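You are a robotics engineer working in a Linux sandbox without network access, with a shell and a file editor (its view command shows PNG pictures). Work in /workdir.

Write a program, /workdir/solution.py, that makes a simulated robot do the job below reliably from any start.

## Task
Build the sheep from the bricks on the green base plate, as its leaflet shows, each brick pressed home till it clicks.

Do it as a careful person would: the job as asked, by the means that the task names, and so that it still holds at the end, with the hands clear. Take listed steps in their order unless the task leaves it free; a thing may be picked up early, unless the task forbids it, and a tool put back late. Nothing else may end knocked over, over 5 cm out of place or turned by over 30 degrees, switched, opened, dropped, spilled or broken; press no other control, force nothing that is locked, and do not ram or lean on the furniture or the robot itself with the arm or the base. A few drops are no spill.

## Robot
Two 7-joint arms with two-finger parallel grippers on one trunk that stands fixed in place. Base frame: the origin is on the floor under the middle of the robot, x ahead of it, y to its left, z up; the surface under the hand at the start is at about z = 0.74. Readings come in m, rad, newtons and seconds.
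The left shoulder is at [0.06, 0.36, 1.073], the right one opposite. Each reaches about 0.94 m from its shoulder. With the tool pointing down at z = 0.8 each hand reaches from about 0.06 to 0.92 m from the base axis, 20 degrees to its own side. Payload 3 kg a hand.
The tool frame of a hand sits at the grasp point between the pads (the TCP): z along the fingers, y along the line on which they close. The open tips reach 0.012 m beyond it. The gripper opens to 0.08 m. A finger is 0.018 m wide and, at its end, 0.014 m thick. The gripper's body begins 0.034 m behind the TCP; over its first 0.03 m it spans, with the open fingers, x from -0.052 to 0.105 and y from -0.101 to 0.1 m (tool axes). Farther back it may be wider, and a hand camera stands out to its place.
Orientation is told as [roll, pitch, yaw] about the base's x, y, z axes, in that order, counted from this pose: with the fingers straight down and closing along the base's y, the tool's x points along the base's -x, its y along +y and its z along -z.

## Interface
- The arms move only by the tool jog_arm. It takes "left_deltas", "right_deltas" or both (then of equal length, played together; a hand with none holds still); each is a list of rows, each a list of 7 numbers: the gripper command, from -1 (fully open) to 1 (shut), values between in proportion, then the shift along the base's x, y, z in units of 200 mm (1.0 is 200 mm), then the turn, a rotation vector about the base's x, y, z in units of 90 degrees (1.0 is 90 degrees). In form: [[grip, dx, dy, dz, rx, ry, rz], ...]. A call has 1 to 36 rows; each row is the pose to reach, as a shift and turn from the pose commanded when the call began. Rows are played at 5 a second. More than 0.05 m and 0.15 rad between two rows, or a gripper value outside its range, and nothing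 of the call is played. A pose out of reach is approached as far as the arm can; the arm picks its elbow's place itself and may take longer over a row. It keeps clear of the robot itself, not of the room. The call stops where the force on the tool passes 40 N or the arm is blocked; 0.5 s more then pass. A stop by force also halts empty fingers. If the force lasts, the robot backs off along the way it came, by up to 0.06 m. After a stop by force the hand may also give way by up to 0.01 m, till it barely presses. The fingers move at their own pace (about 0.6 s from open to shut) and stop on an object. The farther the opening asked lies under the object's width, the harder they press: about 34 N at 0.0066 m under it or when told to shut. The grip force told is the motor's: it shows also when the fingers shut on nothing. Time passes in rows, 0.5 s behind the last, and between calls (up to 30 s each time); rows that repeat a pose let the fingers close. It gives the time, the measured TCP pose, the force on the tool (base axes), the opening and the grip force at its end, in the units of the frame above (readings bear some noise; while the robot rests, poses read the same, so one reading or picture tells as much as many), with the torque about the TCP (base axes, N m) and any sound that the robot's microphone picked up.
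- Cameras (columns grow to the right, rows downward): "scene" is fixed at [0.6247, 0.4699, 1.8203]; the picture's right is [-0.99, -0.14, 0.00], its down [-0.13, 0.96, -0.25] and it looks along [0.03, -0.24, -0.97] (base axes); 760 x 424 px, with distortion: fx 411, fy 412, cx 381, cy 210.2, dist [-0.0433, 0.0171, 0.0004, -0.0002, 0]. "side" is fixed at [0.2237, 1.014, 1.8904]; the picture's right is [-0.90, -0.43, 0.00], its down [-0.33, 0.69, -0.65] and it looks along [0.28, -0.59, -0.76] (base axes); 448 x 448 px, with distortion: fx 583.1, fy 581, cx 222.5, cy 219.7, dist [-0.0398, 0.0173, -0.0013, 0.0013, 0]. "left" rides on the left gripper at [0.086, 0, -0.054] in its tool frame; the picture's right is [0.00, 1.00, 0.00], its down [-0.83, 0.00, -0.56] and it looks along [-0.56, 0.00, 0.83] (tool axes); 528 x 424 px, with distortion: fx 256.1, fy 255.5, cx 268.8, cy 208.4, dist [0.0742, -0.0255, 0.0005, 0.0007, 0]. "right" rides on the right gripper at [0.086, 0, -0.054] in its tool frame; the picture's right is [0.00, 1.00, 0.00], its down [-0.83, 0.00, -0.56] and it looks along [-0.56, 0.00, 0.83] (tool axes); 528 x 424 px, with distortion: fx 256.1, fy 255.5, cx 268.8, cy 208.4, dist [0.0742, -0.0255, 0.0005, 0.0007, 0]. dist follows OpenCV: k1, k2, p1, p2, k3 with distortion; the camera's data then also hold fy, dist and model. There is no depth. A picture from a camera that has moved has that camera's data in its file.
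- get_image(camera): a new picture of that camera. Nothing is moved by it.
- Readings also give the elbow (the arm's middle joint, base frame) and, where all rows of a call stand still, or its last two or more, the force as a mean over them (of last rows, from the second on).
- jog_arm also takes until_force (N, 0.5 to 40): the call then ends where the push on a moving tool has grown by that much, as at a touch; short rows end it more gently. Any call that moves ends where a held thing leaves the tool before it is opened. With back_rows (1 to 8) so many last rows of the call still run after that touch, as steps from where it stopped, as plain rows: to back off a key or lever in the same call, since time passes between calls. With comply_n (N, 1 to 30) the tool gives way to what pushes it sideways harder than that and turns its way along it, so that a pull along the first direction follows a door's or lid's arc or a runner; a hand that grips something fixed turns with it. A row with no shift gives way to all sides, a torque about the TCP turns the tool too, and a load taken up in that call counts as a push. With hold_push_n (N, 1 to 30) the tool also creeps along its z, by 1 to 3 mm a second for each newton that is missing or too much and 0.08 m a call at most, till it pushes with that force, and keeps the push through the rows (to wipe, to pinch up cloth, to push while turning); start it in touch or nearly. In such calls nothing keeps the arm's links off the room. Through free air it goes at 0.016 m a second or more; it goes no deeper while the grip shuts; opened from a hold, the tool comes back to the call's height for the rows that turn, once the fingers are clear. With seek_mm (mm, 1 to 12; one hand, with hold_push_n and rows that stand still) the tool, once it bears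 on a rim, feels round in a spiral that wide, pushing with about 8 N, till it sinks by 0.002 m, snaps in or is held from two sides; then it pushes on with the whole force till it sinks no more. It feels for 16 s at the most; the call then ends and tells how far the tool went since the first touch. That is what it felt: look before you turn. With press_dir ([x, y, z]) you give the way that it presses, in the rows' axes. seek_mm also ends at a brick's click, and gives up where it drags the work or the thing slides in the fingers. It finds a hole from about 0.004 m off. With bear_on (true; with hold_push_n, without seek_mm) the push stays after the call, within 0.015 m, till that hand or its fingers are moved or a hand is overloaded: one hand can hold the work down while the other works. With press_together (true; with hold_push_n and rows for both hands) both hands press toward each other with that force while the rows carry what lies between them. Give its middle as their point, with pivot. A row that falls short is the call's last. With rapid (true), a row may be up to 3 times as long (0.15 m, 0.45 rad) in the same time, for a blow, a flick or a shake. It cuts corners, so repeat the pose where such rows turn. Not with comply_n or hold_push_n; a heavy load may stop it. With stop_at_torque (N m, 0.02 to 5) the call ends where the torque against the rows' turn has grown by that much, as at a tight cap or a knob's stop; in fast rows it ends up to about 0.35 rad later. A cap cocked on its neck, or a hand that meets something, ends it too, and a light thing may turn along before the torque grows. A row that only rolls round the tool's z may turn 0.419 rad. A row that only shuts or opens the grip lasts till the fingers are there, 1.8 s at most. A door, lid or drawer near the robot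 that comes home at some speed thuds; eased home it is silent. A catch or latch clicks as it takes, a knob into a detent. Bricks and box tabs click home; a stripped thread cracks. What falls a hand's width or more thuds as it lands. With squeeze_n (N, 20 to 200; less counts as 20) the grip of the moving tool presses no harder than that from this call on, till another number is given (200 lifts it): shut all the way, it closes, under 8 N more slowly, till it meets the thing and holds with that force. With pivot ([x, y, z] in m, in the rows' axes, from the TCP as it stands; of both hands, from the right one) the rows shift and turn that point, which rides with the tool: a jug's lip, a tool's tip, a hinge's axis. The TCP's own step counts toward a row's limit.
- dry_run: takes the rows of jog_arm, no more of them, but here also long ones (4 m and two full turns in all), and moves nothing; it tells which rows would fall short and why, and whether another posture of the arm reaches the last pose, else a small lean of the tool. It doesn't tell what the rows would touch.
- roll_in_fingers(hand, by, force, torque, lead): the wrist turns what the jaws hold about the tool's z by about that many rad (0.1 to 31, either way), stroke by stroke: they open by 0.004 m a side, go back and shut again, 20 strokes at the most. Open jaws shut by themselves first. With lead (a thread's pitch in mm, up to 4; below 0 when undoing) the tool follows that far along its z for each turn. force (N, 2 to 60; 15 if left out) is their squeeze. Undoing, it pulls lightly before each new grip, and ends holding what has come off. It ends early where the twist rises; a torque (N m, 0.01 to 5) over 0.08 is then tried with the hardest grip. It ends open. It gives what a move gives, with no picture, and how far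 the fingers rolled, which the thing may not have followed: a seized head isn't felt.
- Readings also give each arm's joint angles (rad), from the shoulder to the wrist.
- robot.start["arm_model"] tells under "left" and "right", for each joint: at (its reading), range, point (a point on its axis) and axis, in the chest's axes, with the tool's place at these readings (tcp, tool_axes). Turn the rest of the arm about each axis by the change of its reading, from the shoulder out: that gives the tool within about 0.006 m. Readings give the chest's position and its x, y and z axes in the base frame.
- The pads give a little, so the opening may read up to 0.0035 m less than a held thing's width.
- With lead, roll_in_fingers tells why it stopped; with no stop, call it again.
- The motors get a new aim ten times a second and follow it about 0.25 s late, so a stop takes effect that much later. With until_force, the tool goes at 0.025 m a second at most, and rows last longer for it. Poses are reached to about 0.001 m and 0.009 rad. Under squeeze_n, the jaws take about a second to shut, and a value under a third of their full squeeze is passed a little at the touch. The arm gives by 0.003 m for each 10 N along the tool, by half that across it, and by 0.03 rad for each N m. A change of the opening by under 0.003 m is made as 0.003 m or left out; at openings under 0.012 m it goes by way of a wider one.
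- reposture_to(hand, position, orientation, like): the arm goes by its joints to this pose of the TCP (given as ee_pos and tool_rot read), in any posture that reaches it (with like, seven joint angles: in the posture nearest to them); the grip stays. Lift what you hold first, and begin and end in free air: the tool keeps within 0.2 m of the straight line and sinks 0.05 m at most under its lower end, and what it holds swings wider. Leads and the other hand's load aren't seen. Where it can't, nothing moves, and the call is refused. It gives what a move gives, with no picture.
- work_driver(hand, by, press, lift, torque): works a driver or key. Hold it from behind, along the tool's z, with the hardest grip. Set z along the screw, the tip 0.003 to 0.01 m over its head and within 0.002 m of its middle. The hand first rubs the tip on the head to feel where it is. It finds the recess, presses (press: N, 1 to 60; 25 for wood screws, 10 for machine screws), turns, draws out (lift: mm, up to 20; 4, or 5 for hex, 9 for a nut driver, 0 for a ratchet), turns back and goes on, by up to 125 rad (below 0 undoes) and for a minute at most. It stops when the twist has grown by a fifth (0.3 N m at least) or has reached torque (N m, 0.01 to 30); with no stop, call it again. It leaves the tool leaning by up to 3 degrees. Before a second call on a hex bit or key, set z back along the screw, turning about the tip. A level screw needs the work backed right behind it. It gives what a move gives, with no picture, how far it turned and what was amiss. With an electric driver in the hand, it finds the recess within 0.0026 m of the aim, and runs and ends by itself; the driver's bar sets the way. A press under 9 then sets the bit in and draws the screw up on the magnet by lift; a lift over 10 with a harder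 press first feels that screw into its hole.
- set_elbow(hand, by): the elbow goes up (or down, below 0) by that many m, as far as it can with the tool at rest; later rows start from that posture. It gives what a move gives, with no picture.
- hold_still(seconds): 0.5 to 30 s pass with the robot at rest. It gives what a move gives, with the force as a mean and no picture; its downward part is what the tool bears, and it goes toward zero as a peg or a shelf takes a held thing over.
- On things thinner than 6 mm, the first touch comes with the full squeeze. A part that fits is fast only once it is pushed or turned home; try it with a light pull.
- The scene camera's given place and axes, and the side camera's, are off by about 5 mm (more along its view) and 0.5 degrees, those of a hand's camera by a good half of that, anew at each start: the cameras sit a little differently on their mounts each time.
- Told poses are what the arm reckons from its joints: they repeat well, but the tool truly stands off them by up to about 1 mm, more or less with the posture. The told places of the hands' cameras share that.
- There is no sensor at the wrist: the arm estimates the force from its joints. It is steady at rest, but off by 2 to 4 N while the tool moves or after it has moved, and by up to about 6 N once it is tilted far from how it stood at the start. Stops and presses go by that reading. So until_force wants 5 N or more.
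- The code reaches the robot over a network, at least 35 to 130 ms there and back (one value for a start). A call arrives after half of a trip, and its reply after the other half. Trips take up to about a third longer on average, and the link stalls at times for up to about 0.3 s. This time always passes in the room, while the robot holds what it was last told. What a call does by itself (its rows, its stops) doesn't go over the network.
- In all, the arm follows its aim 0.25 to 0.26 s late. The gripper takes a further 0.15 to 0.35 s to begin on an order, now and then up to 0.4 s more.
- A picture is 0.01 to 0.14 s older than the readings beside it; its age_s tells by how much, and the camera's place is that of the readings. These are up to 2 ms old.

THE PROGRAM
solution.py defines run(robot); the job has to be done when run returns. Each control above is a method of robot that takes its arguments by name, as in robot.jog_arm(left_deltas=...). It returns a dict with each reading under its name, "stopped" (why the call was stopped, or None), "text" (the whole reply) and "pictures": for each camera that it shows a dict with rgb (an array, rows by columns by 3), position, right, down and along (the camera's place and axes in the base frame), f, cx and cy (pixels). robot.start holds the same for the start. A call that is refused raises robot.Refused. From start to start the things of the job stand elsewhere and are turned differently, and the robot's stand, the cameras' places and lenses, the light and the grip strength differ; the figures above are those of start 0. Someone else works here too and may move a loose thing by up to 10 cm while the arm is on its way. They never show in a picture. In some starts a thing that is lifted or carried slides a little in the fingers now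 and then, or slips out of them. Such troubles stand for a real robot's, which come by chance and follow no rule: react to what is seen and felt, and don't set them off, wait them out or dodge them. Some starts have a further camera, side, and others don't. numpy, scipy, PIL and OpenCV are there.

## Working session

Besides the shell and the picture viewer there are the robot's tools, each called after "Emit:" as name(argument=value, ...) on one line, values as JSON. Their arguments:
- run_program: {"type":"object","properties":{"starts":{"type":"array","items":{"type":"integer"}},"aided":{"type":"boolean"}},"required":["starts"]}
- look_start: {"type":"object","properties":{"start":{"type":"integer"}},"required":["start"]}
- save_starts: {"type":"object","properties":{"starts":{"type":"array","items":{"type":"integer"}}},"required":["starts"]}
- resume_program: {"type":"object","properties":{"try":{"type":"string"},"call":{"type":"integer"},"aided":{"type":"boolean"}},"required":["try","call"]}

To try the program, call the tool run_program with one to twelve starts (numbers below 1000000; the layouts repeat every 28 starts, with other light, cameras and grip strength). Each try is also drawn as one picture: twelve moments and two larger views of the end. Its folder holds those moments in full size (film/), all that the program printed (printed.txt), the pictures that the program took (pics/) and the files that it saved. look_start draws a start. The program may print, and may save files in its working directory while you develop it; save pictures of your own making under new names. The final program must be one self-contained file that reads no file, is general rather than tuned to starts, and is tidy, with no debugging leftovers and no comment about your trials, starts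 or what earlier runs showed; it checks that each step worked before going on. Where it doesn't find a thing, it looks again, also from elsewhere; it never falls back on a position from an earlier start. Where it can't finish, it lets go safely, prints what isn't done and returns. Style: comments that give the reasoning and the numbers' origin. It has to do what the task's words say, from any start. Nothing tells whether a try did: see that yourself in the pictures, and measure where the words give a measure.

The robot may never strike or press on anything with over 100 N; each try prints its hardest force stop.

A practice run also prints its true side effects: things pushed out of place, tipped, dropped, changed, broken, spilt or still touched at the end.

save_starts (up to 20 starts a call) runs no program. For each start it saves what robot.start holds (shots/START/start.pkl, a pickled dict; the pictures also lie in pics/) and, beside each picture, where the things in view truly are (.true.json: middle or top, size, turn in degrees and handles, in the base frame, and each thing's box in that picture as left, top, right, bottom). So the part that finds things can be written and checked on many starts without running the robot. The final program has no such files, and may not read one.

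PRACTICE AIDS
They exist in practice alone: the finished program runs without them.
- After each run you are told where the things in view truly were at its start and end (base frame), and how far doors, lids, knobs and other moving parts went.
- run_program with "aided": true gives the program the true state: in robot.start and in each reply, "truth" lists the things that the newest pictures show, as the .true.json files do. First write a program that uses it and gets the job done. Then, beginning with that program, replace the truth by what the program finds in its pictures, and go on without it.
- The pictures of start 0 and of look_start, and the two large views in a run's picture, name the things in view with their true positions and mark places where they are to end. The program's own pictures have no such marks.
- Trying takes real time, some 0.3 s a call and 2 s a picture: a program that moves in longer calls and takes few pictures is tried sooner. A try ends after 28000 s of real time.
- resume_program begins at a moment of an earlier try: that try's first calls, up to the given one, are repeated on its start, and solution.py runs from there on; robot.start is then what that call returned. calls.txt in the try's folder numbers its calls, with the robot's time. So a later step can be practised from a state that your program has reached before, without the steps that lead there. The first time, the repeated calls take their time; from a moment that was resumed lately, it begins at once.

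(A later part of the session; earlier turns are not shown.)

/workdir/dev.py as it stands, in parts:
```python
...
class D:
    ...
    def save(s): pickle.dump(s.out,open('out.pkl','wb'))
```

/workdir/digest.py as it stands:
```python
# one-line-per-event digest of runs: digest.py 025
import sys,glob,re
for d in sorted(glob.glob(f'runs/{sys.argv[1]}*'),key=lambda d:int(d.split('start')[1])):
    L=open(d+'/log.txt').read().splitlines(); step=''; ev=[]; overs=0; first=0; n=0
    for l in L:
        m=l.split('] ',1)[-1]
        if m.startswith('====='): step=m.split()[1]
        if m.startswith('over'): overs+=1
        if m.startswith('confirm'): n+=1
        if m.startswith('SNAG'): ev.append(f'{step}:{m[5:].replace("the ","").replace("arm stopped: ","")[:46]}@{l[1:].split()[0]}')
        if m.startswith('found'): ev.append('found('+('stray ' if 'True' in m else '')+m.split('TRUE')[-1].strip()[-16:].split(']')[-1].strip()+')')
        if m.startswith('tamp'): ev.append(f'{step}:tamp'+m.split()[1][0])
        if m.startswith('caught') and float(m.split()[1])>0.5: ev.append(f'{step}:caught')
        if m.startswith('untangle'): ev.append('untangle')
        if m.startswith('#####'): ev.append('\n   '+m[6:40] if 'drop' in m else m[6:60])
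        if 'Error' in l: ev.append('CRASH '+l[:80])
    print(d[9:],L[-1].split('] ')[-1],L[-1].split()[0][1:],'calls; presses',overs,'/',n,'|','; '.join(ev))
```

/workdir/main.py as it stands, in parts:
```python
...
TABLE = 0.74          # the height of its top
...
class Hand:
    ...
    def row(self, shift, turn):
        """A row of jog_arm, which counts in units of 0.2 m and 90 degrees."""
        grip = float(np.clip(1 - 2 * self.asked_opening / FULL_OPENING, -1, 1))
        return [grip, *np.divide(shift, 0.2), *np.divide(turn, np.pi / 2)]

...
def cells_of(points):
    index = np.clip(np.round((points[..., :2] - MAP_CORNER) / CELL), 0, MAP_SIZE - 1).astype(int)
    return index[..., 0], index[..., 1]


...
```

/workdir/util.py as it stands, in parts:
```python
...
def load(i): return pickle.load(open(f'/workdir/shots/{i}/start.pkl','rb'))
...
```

Emit:
run_program(starts=[184,179,212,190,191,192,193,194,195,196,197,198], aided=true)

```text
start 184: the program ran to its end; ended at 912 s after 560 calls; force stops 0; side effects: none; picture: runs/039_start184/film.png
truly, at the start (base frame, m): green base plate middle [0.536, 0.222, 0.745], turned -112.0 degrees; black two-by-two brick middle [0.858, 0.37, 0.752], turned 87.0 degrees; black two-by-two brick middle [0.784, -0.119, 0.752], turned -173.0 degrees; white two-by-six building plate middle [0.737, 0.381, 0.745], turned -35.0 degrees; white two-by-four brick middle [0.861, 0.493, 0.752], turned -22.0 degrees; white two-by-four brick middle [0.528, 0.504, 0.752], turned 11.0 degrees; white two-by-four brick middle [0.695, -0.125, 0.752], turned 68.0 degrees; white two-by-two sloped brick middle [0.772, 0.508, 0.752], turned -75.0 degrees; white two-by-two brick middle [0.765, 0.12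, 0.752], turned -115.0 degrees; white two-by-four building plate middle [0.631, 0.45, 0.745], turned 130.0 degrees; red two-by-two building plate middle [0.784, 0.189, 0.745], turned -57.0 degrees; black two-by-three brick middle [0.772, -0.039, 0.752], turned 87.0 degrees; black one-by-four building plate middle [0.542, 0.432, 0.745], turned 128.0 degrees; black two-by-two sloped brick middle [0.739, 0.048, 0.752], turned 119.0 degrees; white one-by-two brick middle [0.705, 0.636, 0.752], turned 50.0 degrees; yellow round brick middle [0.859, -0.13, 0.752], turned -169.0 degrees
truly, at the end (base frame, m): green base plate middle [0.536, 0.222, 0.745], turned -113.0 degrees; black two-by-two brick middle [0.549, 0.251, 0.758], turned 157.0 degrees; black two-by-two brick middle [0.524, 0.192, 0.758], turned 156.0 degrees; white two-by-six building plate middle [0.536, 0.222, 0.771], turned -113.0 degrees; white two-by-four brick middle [0.536, 0.222, 0.803], turned -114.0 degrees; white two-by-four brick middle [0.549, 0.251, 0.784], turned -113.0 degrees; white two-by-four brick middle [0.524, 0.192, 0.784], turned 67.0 degrees; white two-by-two sloped brick middle [0.556, 0.266, 0.803], turned 67.0 degrees; white two-by-two brick middle [0.517, 0.178, 0.803], turned -114.0 degrees; white two-by-four building plate middle [0.536, 0.222, 0.816], turned 66.0 degrees; red two-by-two building plate middle [0.517, 0.178, 0.816], turned -24.0 degrees; black two-by-three brick middle [0.514, 0.17, 0.829], turned 66.0 degrees; black one-by-four building plate middle [0.52, 0.185, 0.841], turned 157.0 degrees; black two-by-two sloped brick middle [0.511, 0.163, 0.848], turned -114.0 degrees; white one-by-two brick middle [0.52, 0.185, 0.854], turned -23.0 degrees; yellow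 round brick middle [0.533, 0.293, 0.758], turned -114.0 degrees
Starting afresh: the black 2x3 brick isn't where it was.
The sheep is built.

start 179: the program ran to its end; ended at 797 s after 563 calls; force stops 2, the hardest at 40 N; side effects: none; picture: runs/039_start179/film.png
truly, at the start (base frame, m): green base plate middle [0.497, 0.296, 0.745], turned 90.0 degrees; black two-by-two brick middle [0.538, 0.107, 0.752], turned -131.0 degrees; black two-by-two brick middle [0.75, 0.011, 0.752], turned -129.0 degrees; white two-by-six building plate middle [0.627, 0.185, 0.745], turned 131.0 degrees; white two-by-four brick middle [0.774, 0.381, 0.752], turned -62.0 degrees; white two-by-four brick middle [0.423, 0.43, 0.752], turned -32.0 degrees; white two-by-four brick middle [0.388, 0.188, 0.752], turned -102.0 degrees; white two-by-two sloped brick middle [0.678, 0.278, 0.752], turned 108.0 degrees; white two-by-two brick middle [0.616, -0.075, 0.752], turned 38.0 degrees; white two-by-four building plate middle [0.68, 0.439, 0.745], turned -148.0 degrees; red two-by-two building plate middle [0.701, -0.078, 0.745], turned 169.0 degrees; black two-by-three brick middle [0.864, -0.045, 0.752], turned -28.0 degrees; black one-by-four building plate middle [0.638, 0.364, 0.745], turned 160.0 degrees; black two-by-two sloped brick middle [0.677, 0.026, 0.752], turned -168.0 degrees; white one-by-two brick middle [0.677, 0.549, 0.752], turned -60.0 degrees; yellow round brick middle [0.449, 0.026, 0.752], turned -60.0 degrees
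truly, at the end (base frame, m): green base plate middle [0.5, 0.295, 0.745], turned 90.0 degrees; black two-by-two brick middle [0.5, 0.263, 0.758], turned -90.0 degrees; black two-by-two brick middle [0.5, 0.327, 0.758], turned -90.0 degrees; white two-by-six building plate middle [0.5, 0.295, 0.771], turned 90.0 degrees; white two-by-four brick middle [0.499, 0.295, 0.803], turned -90.0 degrees; white two-by-four brick middle [0.5, 0.327, 0.784], turned -90.0 degrees; white two-by-four brick middle [0.5, 0.263, 0.784], turned -90.0 degrees; white two-by-two sloped brick middle [0.5, 0.247, 0.803], turned -90.0 degrees; white two-by-two brick middle [0.499, 0.343, 0.803], turned 90.0 degrees; white two-by-four building plate middle [0.499, 0.295, 0.816], turned -90.0 degrees; red two-by-two building plate middle [0.499, 0.343, 0.816], turned -180.0 degrees; black two-by-three brick middle [0.499, 0.351, 0.829], turned 90.0 degrees; black one-by-four building plate middle [0.499, 0.335, 0.841], turned -180.0 degrees; black two-by-two sloped brick middle [0.499, 0.359, 0.848], turned 90.0 degrees; white one-by-two brick middle [0.499, 0.335, 0.854], turned 0.0 degrees; yellow round brick middle [0.532, 0.231, 0.758], turned -90.0 degrees
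Trying again: the black 2x2 brick has missed its studs.
Trying again: the white 2x4 plate has missed its studs.
Trying again: the white 2x4 plate has missed its studs.
Trying again: the white 2x4 plate has missed its studs.
Trying again: the white 2x4 plate has missed its studs.
Trying again: the black 2x3 brick has missed its studs.
Trying again: the black 2x3 brick has missed its studs.
The sheep is built.

start 212: the program ran to its end; ended at 1018 s after 612 calls; force stops 1, the hardest at 40 N; side effects: none; picture: runs/039_start212/film.png
truly, at the start (base frame, m): green base plate middle [0.536, 0.222, 0.745], turned -112.0 degrees; black two-by-two brick middle [0.858, 0.37, 0.752], turned 87.0 degrees; black two-by-two brick middle [0.784, -0.119, 0.752], turned -173.0 degrees; white two-by-six building plate middle [0.737, 0.381, 0.745], turned -35.0 degrees; white two-by-four brick middle [0.861, 0.493, 0.752], turned -22.0 degrees; white two-by-four brick middle [0.528, 0.504, 0.752], turned 11.0 degrees; white two-by-four brick middle [0.695, -0.125, 0.752], turned 68.0 degrees; white two-by-two sloped brick middle [0.772, 0.508, 0.752], turned -75.0 degrees; white two-by-two brick middle [0.765, 0.12, 0.752], turned -115.0 degrees; white two-by-four building plate middle [0.631, 0.45, 0.745], turned 130.0 degrees; red two-by-two building plate middle [0.784, 0.189, 0.745], turned -57.0 degrees; black two-by-three brick middle [0.772, -0.039, 0.752], turned 87.0 degrees; black one-by-four building plate middle [0.542, 0.432, 0.745], turned 128.0 degrees; black two-by-two sloped brick middle [0.739, 0.048, 0.752], turned 119.0 degrees; white one-by-two brick middle [0.705, 0.636, 0.752], turned 50.0 degrees; yellow round brick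 middle [0.859, -0.13, 0.752], turned -169.0 degrees
truly, at the end (base frame, m): green base plate middle [0.533, 0.225, 0.745], turned -112.0 degrees; black two-by-two brick middle [0.545, 0.255, 0.758], turned 158.0 degrees; black two-by-two brick middle [0.521, 0.196, 0.758], turned 158.0 degrees; white two-by-six building plate middle [0.533, 0.225, 0.771], turned -112.0 degrees; white two-by-four brick middle [0.533, 0.225, 0.803], turned -112.0 degrees; white two-by-four brick middle [0.545, 0.255, 0.784], turned -112.0 degrees; white two-by-four brick middle [0.521, 0.196, 0.784], turned 68.0 degrees; white two-by-two sloped brick middle [0.551, 0.27, 0.803], turned 68.0 degrees; white two-by-two brick middle [0.515, 0.181, 0.803], turned -112.0 degrees; white two-by-four building plate middle [0.533, 0.225, 0.816], turned 68.0 degrees; red two-by-two building plate middle [0.515, 0.181, 0.816], turned -22.0 degrees; black two-by-three brick middle [0.512, 0.173, 0.829], turned 68.0 degrees; black one-by-four building plate middle [0.518, 0.188, 0.841], turned 158.0 degrees; black two-by-two sloped brick middle [0.509, 0.166, 0.848], turned -112.0 degrees; white one-by-two brick middle [0.518, 0.188, 0.854], turned -22.0 degrees; yellow round brick middle [0.528, 0.297, 0.758], turned -112.0 degrees
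Starting afresh: the white 2x4 brick wasn't gripped.
Starting afresh: the white 2x4 brick doesn't sit right in the fingers.
The sheep is built.

start 190: the program ran to its end; ended at 792 s after 519 calls; force stops 0; side effects: none; picture: runs/039_start190/film.png
truly, at the start (base frame, m): green base plate middle [0.673, 0.028, 0.745], turned 102.0 degrees; black two-by-two brick middle [0.658, 0.28, 0.752], turned -54.0 degrees; black two-by-two brick middle [0.733, 0.347, 0.752], turned -83.0 degrees; white two-by-six building plate middle [0.759, 0.179, 0.745], turned 133.0 degrees; white two-by-four brick middle [0.512, 0.314, 0.752], turned -105.0 degrees; white two-by-four brick middle [0.706, 0.442, 0.752], turned -162.0 degrees; white two-by-four brick middle [0.433, 0.302, 0.752], turned -84.0 degrees; white two-by-two sloped brick middle [0.574, 0.353, 0.752], turned -107.0 degrees; white two-by-two brick middle [0.699, -0.126, 0.752], turned 85.0 degrees; white two-by-four building plate middle [0.364, 0.578, 0.745], turned 67.0 degrees; red two-by-two building plate middle [0.437, -0.003, 0.745], turned -55.0 degrees; black two-by-three brick middle [0.315, 0.267, 0.752], turned 176.0 degrees; black one-by-four building plate middle [0.396, 0.398, 0.745], turned -88.0 degrees; black two-by-two sloped brick middle [0.387, 0.221, 0.752], turned 134.0 degrees; white one-by-two brick middle [0.588, 0.223, 0.752], turned -37.0 degrees; yellow round brick middle [0.525, 0.235, 0.752], turned 101.0 degrees
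truly, at the end (base frame, m): green base plate middle [0.666, 0.032, 0.745], turned 102.0 degrees; black two-by-two brick middle [0.659, 0.064, 0.758], turned -78.0 degrees; black two-by-two brick middle [0.673, 0.001, 0.758], turned -78.0 degrees; white two-by-six building plate middle [0.666, 0.032, 0.771], turned 102.0 degrees; white two-by-four brick middle [0.659, 0.064, 0.784], turned -78.0 degrees; white two-by-four brick middle [0.666, 0.032, 0.803], turned 102.0 degrees; white two-by-four brick middle [0.673, 0.001, 0.784], turned -78.0 degrees; white two-by-two sloped brick middle [0.656, 0.079, 0.803], turned 102.0 degrees; white two-by-two brick middle [0.676, -0.015, 0.803], turned 102.0 degrees; white two-by-four building plate middle [0.666, 0.032, 0.816], turned -78.0 degrees; red two-by-two building plate middle [0.676, -0.015, 0.816], turned -78.0 degrees; black two-by-three brick middle [0.678, -0.022, 0.829], turned 102.0 degrees; black one-by-four building plate middle [0.674, -0.007, 0.841], turned -168.0 degrees; black two-by-two sloped brick middle [0.68, -0.03, 0.848], turned -78.0 degrees; white one-by-two brick middle [0.674, -0.007, 0.854], turned 13.0 degrees; yellow round brick middle [0.621, 0.088, 0.758], turned 102.0 degrees
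Starting afresh: the white 2x6 plate isn't where it was.
The sheep is built.

start 191: the program ran to its end; ended at 938 s after 602 calls; force stops 0; side effects: none; picture: runs/039_start191/film.png
truly, at the start (base frame, m): green base plate middle [0.688, 0.248, 0.745], turned 81.0 degrees; black two-by-two brick middle [0.823, 0.348, 0.752], turned 174.0 degrees; black two-by-two brick middle [0.721, -0.149, 0.752], turned -103.0 degrees; white two-by-six building plate middle [0.518, 0.119, 0.745], turned -102.0 degrees; white two-by-four brick middle [0.417, 0.31, 0.752], turned -57.0 degrees; white two-by-four brick middle [0.662, 0.443, 0.752], turned -28.0 degrees; white two-by-four brick middle [0.562, 0.232, 0.752], turned -123.0 degrees; white two-by-two sloped brick middle [0.676, 0.602, 0.752], turned 129.0 degrees; white two-by-two brick middle [0.591, -0.18, 0.752], turned 19.0 degrees; white two-by-four building plate middle [0.806, 0.223, 0.745], turned 123.0 degrees; red two-by-two building plate middle [0.771, 0.039, 0.745], turned -168.0 degrees; black two-by-three brick middle [0.417, 0.063, 0.752], turned -128.0 degrees; black one-by-four building plate middle [0.499, 0.354, 0.745], turned 94.0 degrees; black two-by-two sloped brick middle [0.626, 0.126, 0.752], turned 171.0 degrees; white one-by-two brick middle [0.742, 0.427, 0.752], turned -58.0 degrees; yellow round brick middle [0.682, 0.092, 0.752], turned -142.0 degrees
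truly, at the end (base frame, m): green base plate middle [0.688, 0.251, 0.745], turned 82.0 degrees; black two-by-two brick middle [0.692, 0.283, 0.758], turned 172.0 degrees; black two-by-two brick middle [0.683, 0.22, 0.758], turned -98.0 degrees; white two-by-six building plate middle [0.688, 0.251, 0.771], turned -98.0 degrees; white two-by-four brick middle [0.688, 0.251, 0.803], turned -98.0 degrees; white two-by-four brick middle [0.683, 0.22, 0.784], turned -98.0 degrees; white two-by-four brick middle [0.692, 0.283, 0.784], turned -98.0 degrees; white two-by-two sloped brick middle [0.695, 0.299, 0.803], turned 82.0 degrees; white two-by-two brick middle [0.681, 0.204, 0.803], turned -8.0 degrees; white two-by-four building plate middle [0.688, 0.251, 0.816], turned 81.0 degrees; red two-by-two building plate middle [0.681, 0.204, 0.816], turned 172.0 degrees; black two-by-three brick middle [0.679, 0.196, 0.829], turned -98.0 degrees; black one-by-four building plate middle [0.682, 0.212, 0.842], turned -9.0 degrees; black two-by-two sloped brick middle [0.678, 0.188, 0.848], turned -99.0 degrees; white one-by-two brick middle [0.682, 0.212, 0.854], turned -9.0 degrees; yellow round brick middle [0.665, 0.319, 0.758], turned 172.0 degrees
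Starting afresh: the black 2x2 brick has slipped out of the fingers.
Starting afresh: the white 2x2 brick has slipped out of the fingers.
Starting afresh: the black 2x3 brick has slipped out of the fingers.
The sheep is built.

start 192: the program ran to its end; ended at 755 s after 462 calls; force stops 0; side effects: none; picture: runs/039_start192/film.png
truly, at the start (base frame, m): green base plate middle [0.495, 0.328, 0.745], turned 98.0 degrees; black two-by-two brick middle [0.601, 0.316, 0.752], turned 64.0 degrees; black two-by-two brick middle [0.604, -0.005, 0.752], turned 127.0 degrees; white two-by-six building plate middle [0.528, 0.117, 0.745], turned 153.0 degrees; white two-by-four brick middle [0.652, 0.438, 0.752], turned 152.0 degrees; white two-by-four brick middle [0.752, 0.407, 0.752], turned -50.0 degrees; white two-by-four brick middle [0.641, 0.088, 0.752], turned 157.0 degrees; white two-by-two sloped brick middle [0.675, 0.293, 0.752], turned 15.0 degrees; white two-by-two brick middle [0.736, 0.101, 0.752], turned -116.0 degrees; white two-by-four building plate middle [0.667, 0.515, 0.745], turned 31.0 degrees; red two-by-two building plate middle [0.784, 0.282, 0.745], turned -102.0 degrees; black two-by-three brick middle [0.788, -0.031, 0.752], turned 95.0 degrees; black one-by-four building plate middle [0.772, 0.516, 0.745], turned 138.0 degrees; black two-by-two sloped brick middle [0.711, -0.088, 0.752], turned -139.0 degrees; white one-by-two brick middle [0.779, 0.341, 0.752], turned -26.0 degrees; yellow round brick middle [0.539, 0.202, 0.752], turned -16.0 degrees
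truly, at the end (base frame, m): green base plate middle [0.493, 0.329, 0.745], turned 99.0 degrees; black two-by-two brick middle [0.498, 0.298, 0.758], turned 99.0 degrees; black two-by-two brick middle [0.488, 0.361, 0.758], turned -171.0 degrees; white two-by-six building plate middle [0.493, 0.329, 0.771], turned 99.0 degrees; white two-by-four brick middle [0.498, 0.298, 0.784], turned 99.0 degrees; white two-by-four brick middle [0.488, 0.361, 0.784], turned -81.0 degrees; white two-by-four brick middle [0.493, 0.329, 0.803], turned 99.0 degrees; white two-by-two sloped brick middle [0.501, 0.282, 0.803], turned -81.0 degrees; white two-by-two brick middle [0.485, 0.377, 0.803], turned -81.0 degrees; white two-by-four building plate middle [0.493, 0.329, 0.816], turned 99.0 degrees; red two-by-two building plate middle [0.485, 0.377, 0.816], turned -171.0 degrees; black two-by-three brick middle [0.484, 0.385, 0.829], turned 99.0 degrees; black one-by-four building plate middle [0.487, 0.369, 0.841], turned -171.0 degrees; black two-by-two sloped brick middle [0.483, 0.392, 0.848], turned 99.0 degrees; white one-by-two brick middle [0.487, 0.369, 0.854], turned 9.0 degrees; yellow round brick middle [0.535, 0.271, 0.758], turned 9.0 degrees
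Starting afresh: the black 2x2 brick isn't where it was.
The sheep is built.

start 193: the program ran to its end; ended at 737 s after 489 calls; force stops 0; side effects: none; picture: runs/039_start193/film.png
truly, at the start (base frame, m): green base plate middle [0.614, 0.359, 0.745], turned 98.0 degrees; black two-by-two brick middle [0.801, 0.464, 0.752], turned -82.0 degrees; black two-by-two brick middle [0.641, 0.491, 0.752], turned -10.0 degrees; white two-by-six building plate middle [0.446, 0.142, 0.745], turned 137.0 degrees; white two-by-four brick middle [0.705, 0.57, 0.752], turned 153.0 degrees; white two-by-four brick middle [0.9, 0.597, 0.752], turned 46.0 degrees; white two-by-four brick middle [0.43, 0.29, 0.752], turned -166.0 degrees; white two-by-two sloped brick middle [0.861, 0.713, 0.752], turned 57.0 degrees; white two-by-two brick middle [0.707, 0.118, 0.752], turned 15.0 degrees; white two-by-four building plate middle [0.484, 0.498, 0.745], turned -113.0 degrees; red two-by-two building plate middle [0.785, 0.021, 0.745], turned 27.0 degrees; black two-by-three brick middle [0.607, 0.177, 0.752], turned 138.0 degrees; black one-by-four building plate middle [0.403, 0.555, 0.745], turned 24.0 degrees; black two-by-two sloped brick middle [0.537, 0.16, 0.752], turned 158.0 degrees; white one-by-two brick middle [0.587, 0.487, 0.752], turned 64.0 degrees; yellow round brick middle [0.628, 0.025, 0.752], turned 110.0 degrees
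truly, at the end (base frame, m): green base plate middle [0.613, 0.364, 0.745], turned 98.0 degrees; black two-by-two brick middle [0.617, 0.332, 0.758], turned -172.0 degrees; black two-by-two brick middle [0.609, 0.395, 0.758], turned -82.0 degrees; white two-by-six building plate middle [0.613, 0.364, 0.771], turned 98.0 degrees; white two-by-four brick middle [0.617, 0.332, 0.784], turned 98.0 degrees; white two-by-four brick middle [0.613, 0.364, 0.803], turned -82.0 degrees; white two-by-four brick middle [0.608, 0.395, 0.784], turned -82.0 degrees; white two-by-two sloped brick middle [0.606, 0.411, 0.803], turned 98.0 degrees; white two-by-two brick middle [0.619, 0.316, 0.803], turned 8.0 degrees; white two-by-four building plate middle [0.613, 0.364, 0.816], turned -82.0 degrees; black two-by-three brick middle [0.62, 0.308, 0.829], turned 98.0 degrees; black one-by-four building plate middle [0.618, 0.324, 0.841], turned 8.0 degrees; black two-by-two sloped brick middle [0.621, 0.3, 0.848], turned -83.0 degrees; white one-by-two brick middle [0.618, 0.324, 0.854], turned 8.0 degrees; yellow round brick middle [0.573, 0.423, 0.758], turned -172.0 degrees; turned column middle [0.58, -0.56, 0.765], turned -90.0 degrees
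Trying again: the black 1x4 plate has missed its studs.
The sheep is built.

start 194: the program ran to its end; ended at 627 s after 422 calls; force stops 0; side effects: none; picture: runs/039_start194/film.png
truly, at the start (base frame, m): green base plate middle [0.61, 0.389, 0.745], turned 81.0 degrees; black two-by-two brick middle [0.774, 0.597, 0.752], turned -130.0 degrees; black two-by-two brick middle [0.617, 0.108, 0.752], turned -8.0 degrees; white two-by-six building plate middle [0.752, 0.273, 0.745], turned -158.0 degrees; white two-by-four brick middle [0.803, 0.375, 0.752], turned 17.0 degrees; white two-by-four brick middle [0.457, 0.541, 0.752], turned 49.0 degrees; white two-by-four brick middle [0.602, 0.188, 0.752], turned -1.0 degrees; white two-by-two sloped brick middle [0.48, 0.365, 0.752], turned 53.0 degrees; white two-by-two brick middle [0.557, 0.095, 0.752], turned -176.0 degrees; white two-by-four building plate middle [0.723, 0.407, 0.745], turned 46.0 degrees; red two-by-two building plate middle [0.697, -0.057, 0.745], turned 126.0 degrees; black two-by-three brick middle [0.792, 0.08, 0.752], turned -120.0 degrees; black one-by-four building plate middle [0.395, 0.363, 0.745], turned -6.0 degrees; black two-by-two sloped brick middle [0.484, 0.271, 0.752], turned -33.0 degrees; white one-by-two brick middle [0.75, 0.477, 0.752], turned -44.0 degrees; yellow round brick middle [0.612, -0.047, 0.752], turned -174.0 degrees
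truly, at the end (base frame, m): green base plate middle [0.61, 0.391, 0.745], turned 80.0 degrees; black two-by-two brick middle [0.615, 0.422, 0.758], turned 170.0 degrees; black two-by-two brick middle [0.604, 0.359, 0.758], turned -10.0 degrees; white two-by-six building plate middle [0.61, 0.391, 0.771], turned -100.0 degrees; white two-by-four brick middle [0.615, 0.422, 0.784], turned 80.0 degrees; white two-by-four brick middle [0.61, 0.391, 0.803], turned 80.0 degrees; white two-by-four brick middle [0.604, 0.359, 0.784], turned 80.0 degrees; white two-by-two sloped brick middle [0.618, 0.438, 0.803], turned 80.0 degrees; white two-by-two brick middle [0.602, 0.344, 0.803], turned -100.0 degrees; white two-by-four building plate middle [0.61, 0.391, 0.816], turned 80.0 degrees; red two-by-two building plate middle [0.602, 0.344, 0.816], turned 170.0 degrees; black two-by-three brick middle [0.6, 0.336, 0.829], turned -100.0 degrees; black one-by-four building plate middle [0.603, 0.352, 0.841], turned -10.0 degrees; black two-by-two sloped brick middle [0.599, 0.328, 0.848], turned -100.0 degrees; white one-by-two brick middle [0.603, 0.351, 0.854], turned -10.0 degrees; yellow round brick middle [0.589, 0.459, 0.758], turned -100.0 degrees
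Trying again: the red 2x2 plate has missed its studs.
The sheep is built.

start 195: the program ran to its end; ended at 704 s after 453 calls; force stops 0; side effects: none; picture: runs/039_start195/film.png
truly, at the start (base frame, m): green base plate middle [0.635, 0.454, 0.745], turned -90.0 degrees; black two-by-two brick middle [0.594, 0.703, 0.752], turned 86.0 degrees; black two-by-two brick middle [0.521, 0.36, 0.752], turned -40.0 degrees; white two-by-six building plate middle [0.41, 0.378, 0.745], turned -168.0 degrees; white two-by-four brick middle [0.592, 0.821, 0.752], turned -128.0 degrees; white two-by-four brick middle [0.779, 0.779, 0.752], turned -111.0 degrees; white two-by-four brick middle [0.719, 0.232, 0.752], turned 148.0 degrees; white two-by-two sloped brick middle [0.35, 0.724, 0.752], turned 167.0 degrees; white two-by-two brick middle [0.689, 0.309, 0.752], turned 124.0 degrees; white two-by-four building plate middle [0.469, 0.508, 0.745], turned 8.0 degrees; red two-by-two building plate middle [0.678, 0.073, 0.745], turned -55.0 degrees; black two-by-three brick middle [0.595, 0.316, 0.752], turned 48.0 degrees; black one-by-four building plate middle [0.696, 0.612, 0.745], turned -164.0 degrees; black two-by-two sloped brick middle [0.749, 0.337, 0.752], turned 169.0 degrees; white one-by-two brick middle [0.518, 0.628, 0.752], turned 12.0 degrees; yellow round brick middle [0.633, 0.161, 0.752], turned -74.0 degrees
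truly, at the end (base frame, m): green base plate middle [0.634, 0.454, 0.745], turned -90.0 degrees; black two-by-two brick middle [0.634, 0.422, 0.758], turned 90.0 degrees; black two-by-two brick middle [0.634, 0.486, 0.758], turned 0.0 degrees; white two-by-six building plate middle [0.634, 0.454, 0.771], turned -90.0 degrees; white two-by-four brick middle [0.634, 0.454, 0.803], turned -90.0 degrees; white two-by-four brick middle [0.634, 0.422, 0.784], turned -90.0 degrees; white two-by-four brick middle [0.634, 0.486, 0.784], turned 90.0 degrees; white two-by-two sloped brick middle [0.634, 0.502, 0.803], turned 90.0 degrees; white two-by-two brick middle [0.634, 0.406, 0.803], turned 90.0 degrees; white two-by-four building plate middle [0.634, 0.454, 0.816], turned -90.0 degrees; red two-by-two building plate middle [0.634, 0.406, 0.816], turned -1.0 degrees; black two-by-three brick middle [0.634, 0.398, 0.829], turned 89.0 degrees; black one-by-four building plate middle [0.634, 0.414, 0.841], turned 179.0 degrees; black two-by-two sloped brick middle [0.634, 0.39, 0.848], turned -91.0 degrees; white one-by-two brick middle [0.634, 0.414, 0.854], turned -1.0 degrees; yellow round brick middle [0.603, 0.518, 0.758], turned -90.0 degrees
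The sheep is built.

start 196: the program ran to its end; ended at 2118 s after 1197 calls; force stops 1, the hardest at 40 N; side effects: none; picture: runs/039_start196/film.png
truly, at the start (base frame, m): green base plate middle [0.678, 0.313, 0.745], turned 41.0 degrees; black two-by-two brick middle [0.625, 0.576, 0.752], turned 101.0 degrees; black two-by-two brick middle [0.467, -0.011, 0.752], turned 179.0 degrees; white two-by-six building plate middle [0.744, -0.069, 0.745], turned -66.0 degrees; white two-by-four brick middle [0.832, 0.516, 0.752], turned 71.0 degrees; white two-by-four brick middle [0.605, 0.495, 0.752], turned 12.0 degrees; white two-by-four brick middle [0.513, 0.304, 0.752], turned 99.0 degrees; white two-by-two sloped brick middle [0.503, 0.465, 0.752], turned 66.0 degrees; white two-by-two brick middle [0.443, 0.182, 0.752], turned 150.0 degrees; white two-by-four building plate middle [0.447, 0.384, 0.745], turned 86.0 degrees; red two-by-two building plate middle [0.562, 0.003, 0.745], turned -78.0 degrees; black two-by-three brick middle [0.525, 0.201, 0.752], turned -9.0 degrees; black one-by-four building plate middle [0.716, 0.491, 0.745], turned 132.0 degrees; black two-by-two sloped brick middle [0.511, 0.119, 0.752], turned 79.0 degrees; white one-by-two brick middle [0.402, 0.419, 0.752], turned -93.0 degrees; yellow round brick middle [0.547, -0.132, 0.752], turned -100.0 degrees
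truly, at the end (base frame, m): green base plate middle [0.683, 0.311, 0.745], turned 41.0 degrees; black two-by-two brick middle [0.707, 0.332, 0.758], turned 41.0 degrees; black two-by-two brick middle [0.658, 0.29, 0.758], turned -139.0 degrees; white two-by-six building plate middle [0.683, 0.311, 0.771], turned 41.0 degrees; white two-by-four brick middle [0.832, 0.516, 0.752], turned 71.0 degrees; white two-by-four brick middle [0.659, 0.29, 0.784], turned 41.0 degrees; white two-by-four brick middle [0.707, 0.332, 0.784], turned 41.0 degrees; white two-by-two sloped brick middle [0.719, 0.342, 0.803], turned 40.0 degrees; white two-by-two brick middle [0.443, 0.182, 0.752], turned 150.0 degrees; white two-by-four building plate middle [0.447, 0.384, 0.745], turned 86.0 degrees; red two-by-two building plate middle [0.562, 0.003, 0.745], turned -78.0 degrees; black two-by-three brick middle [0.525, 0.201, 0.752], turned -9.0 degrees; black one-by-four building plate middle [0.721, 0.499, 0.745], turned 140.0 degrees; black two-by-two sloped brick middle [0.511, 0.119, 0.752], turned 79.0 degrees; white one-by-two brick middle [0.402, 0.419, 0.752], turned -93.0 degrees; yellow round brick middle [0.547, -0.132, 0.752], turned -100.0 degrees
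Starting afresh: the white 2x6 plate isn't where it was.
Trying again: the white slope has missed its studs.
Trying again: the white slope has missed its studs.
Trying again: the white slope has missed its studs.
Starting afresh: the white 2x4 brick can't be got at.
Starting afresh: the white 2x4 brick can't be got at.
Starting afresh: the white 2x4 brick can't be got at.
Starting afresh: the white 2x4 brick can't be got at.
Starting afresh: the white 2x4 brick can't be got at.
Starting afresh: the white 2x4 brick can't be got at.
Starting afresh: the white 2x4 brick can't be got at.
Starting afresh: the white 2x4 brick can't be got at.
Starting afresh: the white 2x4 brick can't be got at.
Starting afresh: the white 2x4 brick can't be got at.
Starting afresh: the white 2x4 brick can't be got at.
Giving up: the white 2x4 brick can't be got at. Not built in: white 2x4 brick, white 2x2 brick, white 2x4 plate, red 2x2 plate, black 2x3 brick, black 1x4 plate, black slope, white 1x2 brick, yellow round brick.

start 197: the program ran to its end; ended at 699 s after 436 calls; force stops 0; side effects: none; picture: runs/039_start197/film.png
truly, at the start (base frame, m): green base plate middle [0.492, 0.226, 0.745], turned 120.0 degrees; black two-by-two brick middle [0.632, 0.223, 0.752], turned 120.0 degrees; black two-by-two brick middle [0.699, 0.241, 0.752], turned -117.0 degrees; white two-by-six building plate middle [0.676, 0.44, 0.745], turned 19.0 degrees; white two-by-four brick middle [0.733, 0.346, 0.752], turned 14.0 degrees; white two-by-four brick middle [0.653, 0.518, 0.752], turned 139.0 degrees; white two-by-four brick middle [0.596, 0.062, 0.752], turned -89.0 degrees; white two-by-two sloped brick middle [0.85, 0.645, 0.752], turned 74.0 degrees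; white two-by-two brick middle [0.75, 0.059, 0.752], turned 36.0 degrees; white two-by-four building plate middle [0.653, 0.606, 0.745], turned 114.0 degrees; red two-by-two building plate middle [0.474, 0.047, 0.745], turned 102.0 degrees; black two-by-three brick middle [0.643, 0.339, 0.752], turned 18.0 degrees; black one-by-four building plate middle [0.526, 0.456, 0.745], turned 91.0 degrees; black two-by-two sloped brick middle [0.746, 0.139, 0.752], turned 57.0 degrees; white one-by-two brick middle [0.473, 0.444, 0.752], turned 165.0 degrees; yellow round brick middle [0.873, -0.01, 0.752], turned 66.0 degrees
truly, at the end (base frame, m): green base plate middle [0.498, 0.23, 0.745], turned 120.0 degrees; black two-by-two brick middle [0.514, 0.202, 0.758], turned 120.0 degrees; black two-by-two brick middle [0.482, 0.258, 0.758], turned -150.0 degrees; white two-by-six building plate middle [0.498, 0.23, 0.771], turned -60.0 degrees; white two-by-four brick middle [0.482, 0.258, 0.784], turned -60.0 degrees; white two-by-four brick middle [0.498, 0.23, 0.803], turned 120.0 degrees; white two-by-four brick middle [0.514, 0.202, 0.784], turned -60.0 degrees; white two-by-two sloped brick middle [0.522, 0.188, 0.803], turned -61.0 degrees; white two-by-two brick middle [0.474, 0.272, 0.803], turned 30.0 degrees; white two-by-four building plate middle [0.498, 0.23, 0.816], turned 120.0 degrees; red two-by-two building plate middle [0.474, 0.272, 0.816], turned 120.0 degrees; black two-by-three brick middle [0.47, 0.279, 0.828], turned -60.0 degrees; black one-by-four building plate middle [0.478, 0.265, 0.841], turned 29.0 degrees; black two-by-two sloped brick middle [0.466, 0.286, 0.848], turned 120.0 degrees; white one-by-two brick middle [0.478, 0.265, 0.854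], turned -150.0 degrees; yellow round brick middle [0.558, 0.19, 0.758], turned 30.0 degrees
The sheep is built.

start 198: the program ran to its end; ended at 1264 s after 940 calls; force stops 1, the hardest at 40 N; side effects: none; picture: runs/039_start198/film.png
truly, at the start (base frame, m): green base plate middle [0.523, 0.299, 0.745], turned 95.0 degrees; black two-by-two brick middle [0.63, 0.326, 0.752], turned 13.0 degrees; black two-by-two brick middle [0.52, 0.07, 0.752], turned -26.0 degrees; white two-by-six building plate middle [0.773, -0.08, 0.745], turned -128.0 degrees; white two-by-four brick middle [0.363, 0.345, 0.752], turned -122.0 degrees; white two-by-four brick middle [0.734, 0.375, 0.752], turned 28.0 degrees; white two-by-four brick middle [0.65, 0.247, 0.752], turned -171.0 degrees; white two-by-two sloped brick middle [0.643, 0.409, 0.752], turned -74.0 degrees; white two-by-two brick middle [0.74, 0.148, 0.752], turned 28.0 degrees; white two-by-four building plate middle [0.594, 0.546, 0.745], turned -57.0 degrees; red two-by-two building plate middle [0.546, -0.032, 0.745], turned -151.0 degrees; black two-by-three brick middle [0.75, 0.266, 0.752], turned -125.0 degrees; black one-by-four building plate middle [0.636, 0.641, 0.745], turned 69.0 degrees; black two-by-two sloped brick middle [0.633, 0.19, 0.752], turned -60.0 degrees; white one-by-two brick middle [0.476, 0.552, 0.752], turned -169.0 degrees; yellow round brick middle [0.553, 0.166, 0.752], turned 160.0 degrees
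truly, at the end (base frame, m): green base plate middle [0.535, 0.291, 0.745], turned 93.0 degrees; black two-by-two brick middle [0.537, 0.259, 0.758], turned 3.0 degrees; black two-by-two brick middle [0.534, 0.323, 0.758], turned 3.0 degrees; white two-by-six building plate middle [0.535, 0.291, 0.771], turned -87.0 degrees; white two-by-four brick middle [0.534, 0.323, 0.784], turned -87.0 degrees; white two-by-four brick middle [0.535, 0.291, 0.803], turned 93.0 degrees; white two-by-four brick middle [0.537, 0.259, 0.784], turned -87.0 degrees; white two-by-two sloped brick middle [0.538, 0.243, 0.803], turned -87.0 degrees; white two-by-two brick middle [0.533, 0.339, 0.803], turned 93.0 degrees; white two-by-four building plate middle [0.536, 0.291, 0.816], turned -87.0 degrees; red two-by-two building plate middle [0.533, 0.339, 0.816], turned -87.0 degrees; black two-by-three brick middle [0.532, 0.347, 0.828], turned -87.0 degrees; black one-by-four building plate middle [0.534, 0.331, 0.841], turned 3.0 degrees; black two-by-two sloped brick middle [0.532, 0.355, 0.848], turned 93.0 degrees; white one-by-two brick middle [0.534, 0.331, 0.854], turned 3.0 degrees; yellow round brick middle [0.571, 0.229, 0.758], turned -177.0 degrees
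Trying again: the black 2x2 brick has missed its studs.
Trying again: the black 2x2 brick has missed its studs.
Trying again: the black 2x2 brick has missed its studs.
Trying again: the black 2x2 brick has missed its studs.
Trying again: the black 2x2 brick has missed its studs.
Starting afresh: the black 2x2 brick won't go onto its studs.
Starting afresh: the white 2x4 brick has slipped out of the fingers.
Starting afresh: no grasp will do for the white 2x4 brick.
Trying again: the white slope has missed its studs.
Trying again: the white slope has missed its studs.
Trying again: the white 2x2 brick has missed its studs.
Trying again: the white 2x4 plate has missed its studs.
Trying again: the white 2x4 plate has missed its studs.
Trying again: the black slope has missed its studs.
Trying again: the black slope has missed its studs.
Trying again: the black slope has missed its studs.
Trying again: the white 1x2 brick has missed its studs.
Trying again: the white 1x2 brick has missed its studs.
Trying again: the white 1x2 brick has missed its studs.
Trying again: the white 1x2 brick has missed its studs.
Trying again: the white 1x2 brick has missed its studs.
Starting afresh: the white 1x2 brick won't go onto its studs.
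Trying again: the white 1x2 brick has missed its studs.
Trying again: the white 1x2 brick has missed its studs.
Trying again: the white 1x2 brick has missed its studs.
Trying again: the white 1x2 brick has missed its studs.
Trying again: the white 1x2 brick has missed its studs.
Starting afresh: the white 1x2 brick won't go onto its studs.
Trying again: the white 1x2 brick has missed its studs.
Trying again: the white 1x2 brick has missed its studs.
The sheep is built.
```

```bash
cd /workdir; python digest.py 039 | cut -c1-420; awk '/===== 6/{f=1} f' runs/039_start196/log.txt | head -24 | cut -c1-200; cat > t_mapv.py <<'E'
from main import *
import pickle,sys
from PIL import Image
run=sys.argv[1]
d=pickle.load(open(f'runs/{run}/table.pkl','rb'))
h=d['heights']-TABLE
im=np.clip(h*1500,0,255).astype(np.uint8); im=np.dstack([im,im,im]); im[d['clear'],1]=120
for b in d['bricks']:
    c=cells_of(b[1][:3,3]); im[c[0]-1:c[0]+2,c[1]-1:c[1]+2]=(255,0,0)
im=cv2.resize(im[::-1,::-1],None,fx=2.5,fy=2.5,interpolation=cv2.INTER_NEAREST)
ims=[pickle.load(open(f'runs/{run}/v{int(k):03d}.pkl','rb'))['pic']['rgb'] for k in sys.argv[2:]]
W=im.shape[1]; row=np.hstack(ims); out=np.zeros((im.shape[0]+row.shape[0],max(W,row.shape[1]),3),np.uint8); out[:im.shape[0],:W]=im; out[im.shape[0]:,:row.shape[1]]=row
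Image.fromarray(out).save('o_map.png')
E
```

```text
start179 END 15 real 1222 cpu 64 563 calls; presses 22 / 15 | 
start184 END 15 real 1236 cpu 65 560 calls; presses 15 / 15 | 10:black 2x3 brick isn't where it was@379
start190 END 15 real 1123 cpu 59 519 calls; presses 15 / 15 | 0:white 2x6 plate isn't where it was@69
start191 END 15 real 1286 cpu 68 602 calls; presses 15 / 15 | 0:black 2x2 brick has slipped out of fingers@87; found(stray tilt 0 mine 0); 7:white 2x2 brick has slipped out of fingers@323; found(tilt 0 mine 1); 10:black 2x3 brick has slipped out of fingers@434; found(tilt 0 mine 0)
start192 END 15 real 1059 cpu 59 462 calls; presses 15 / 15 | 0:black 2x2 brick isn't where it was@48
start193 END 15 real 1068 cpu 57 489 calls; presses 16 / 15 | 13:tampT
start194 END 15 real 916 cpu 53 422 calls; presses 16 / 15 | 
start195 END 15 real 1010 cpu 55 453 calls; presses 15 / 15 | 
start196 END 6 real 2891 cpu 354 1197 calls; presses 9 / 6 | 2:white 2x6 plate isn't where it was@132; 6:white 2x4 brick can't be got at@444; 6:white 2x4 brick can't be got at@512; 6:white 2x4 brick can't be got at@581; 6:white 2x4 brick can't be got at@649; 6:white 2x4 brick can't be got at@716; 6:white 2x4 brick can't be got at@784; 6:white 2x4 brick can't be got at@851; 6:white 2x4 brick can't be got at@919; 6:whi
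start197 END 15 real 1006 cpu 55 436 calls; presses 15 / 15 | 
start198 END 15 real 2036 cpu 121 940 calls; presses 40 / 15 | 1:black 2x2 brick won't go onto its studs@174; 4:white 2x4 brick has slipped out of fingers@279; found(tilt 0 mine 0); 4:no grasp will do for white 2x4 brick@308; 13:white 1x2 brick won't go onto its studs@754; 13:white 1x2 brick won't go onto its studs@851
start212 END 15 real 1386 cpu 69 612 calls; presses 15 / 15 | 3:white 2x4 brick wasn't gripped@180; found(tilt 0 mine 1); 3:white 2x4 brick doesn't sit right in fingers@214
[332 v63] ===== 6 white 2x4 brick
[338 v64] table 9 far 1 doubt 1 plate [0.683 0.311] 
[346 v65] table 9 far 1 doubt 1 plate [0.683 0.311] 
[348 v66] table 9 far 1 doubt 1 plate [0.683 0.311] 
[353 v67] table 9 far 1 doubt 1 plate [0.683 0.311] 
[356 v68] table 9 far 1 doubt 1 plate [0.683 0.311] 
[359 v69] table 9 far 1 doubt 1 plate [0.683 0.311] 
[362 v70] table 9 far 1 doubt 1 plate [0.683 0.311] 
[365 v71] table 9 far 1 doubt 1 plate [0.683 0.311] 
[368 v72] table 9 far 1 doubt 1 plate [0.683 0.311] 
[373 v73] table 9 far 1 doubt 1 plate [0.683 0.311] 
[375 v74] table 9 far 1 doubt 1 plate [0.683 0.311] 
[379 v75] table 9 far 1 doubt 1 plate [0.683 0.311] 
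[381 v76] table 9 far 1 doubt 1 plate [0.683 0.311] 
[383 v77] table 9 far 1 doubt 0 plate [0.683 0.311] 
[383 v77] pick black 1x4 plate left [0.716 0.492 0.753 0.741 0.   ] opening 0.071
[386 v78] table 9 far 1 doubt 0 plate [0.683 0.311] 
[386 v78] hover 0.65 True
[390 v78] shut off [0.6 0.2 0.2 5.  3. ] to home None F [-1.  -0.5  0.4] o 0.0631 ['click']
[390 v78] lay down [0.72  0.5   0.753 0.749 0.003] 
[394 v78] laid off [ 0.  -0.1  0.  -2.  -3. ] to home None F [-1.8 -1.   2.5] o 0.0631 ['click']
[396 v78] pick black 1x4 plate left [0.72  0.5   0.753 0.749 0.   ] opening 0.071
[399 v79] table 9 far 1 doubt 0 plate [0.683 0.311] 
[399 v79] hover 0.62 True
```

```bash
cd /workdir && head -18 runs/039_start196/log.txt | cut -c1-150;  python t_mapv.py 039_start196 64 77
```

```text
[5 v1] table 3 far 3 doubt 0 plate None 
[7 v2] table 4 far 4 doubt 0 plate None 
[12 v3] table 8 far 8 doubt 0 plate None 
[14 v4] table 11 far 11 doubt 0 plate None 
[16 v5] table 14 far 14 doubt 0 plate [0.679 0.313] 
[18 v6] table 15 far 15 doubt 0 plate [0.679 0.313] 
[20 v7] table 15 far 15 doubt 0 plate [0.679 0.313] [(('black', 'slope'), ('black', '2x2 brick'), 0.003, 0.42)]
[22 v8] table 15 far 15 doubt 0 plate [0.679 0.313] [(('black', 'slope'), ('black', '2x2 brick'), 0.003, 0.42)]
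[25 v9] table 15 far 15 doubt 0 plate [0.679 0.313] [(('black', 'slope'), ('black', '2x2 brick'), 0.003, 0.42)]
[28 v10] table 15 far 12 doubt 0 plate [0.679 0.313] [(('black', 'slope'), ('black', '2x2 brick'), 0.003, 0.42)]
[32 v11] table 15 far 12 doubt 0 plate [0.679 0.313] [(('black', 'slope'), ('black', '2x2 brick'), 0.003, 0.42)]
[37 v12] table 15 far 9 doubt 1 plate [0.679 0.313] [(('black', 'slope'), ('black', '2x2 brick'), 0.003, 0.42)]
[40 v13] table 15 far 6 doubt 1 plate [0.679 0.313] [(('black', 'slope'), ('black', '2x2 brick'), 0.003, 0.42)]
[42 v14] table 15 far 3 doubt 1 plate [0.679 0.313] [(('black', 'slope'), ('black', '2x2 brick'), 0.005, 0.23)]
[52 v15] table 15 far 2 doubt 1 plate [0.679 0.313] [(('black', 'slope'), ('black', '2x2 brick'), 0.005, 0.23)]
[56 v16] table 15 far 1 doubt 1 plate [0.679 0.313] 
[56 v16] ===== 0 black 2x2 brick
[63 v17] plate 0.73 0.0 0.95 0.0
```

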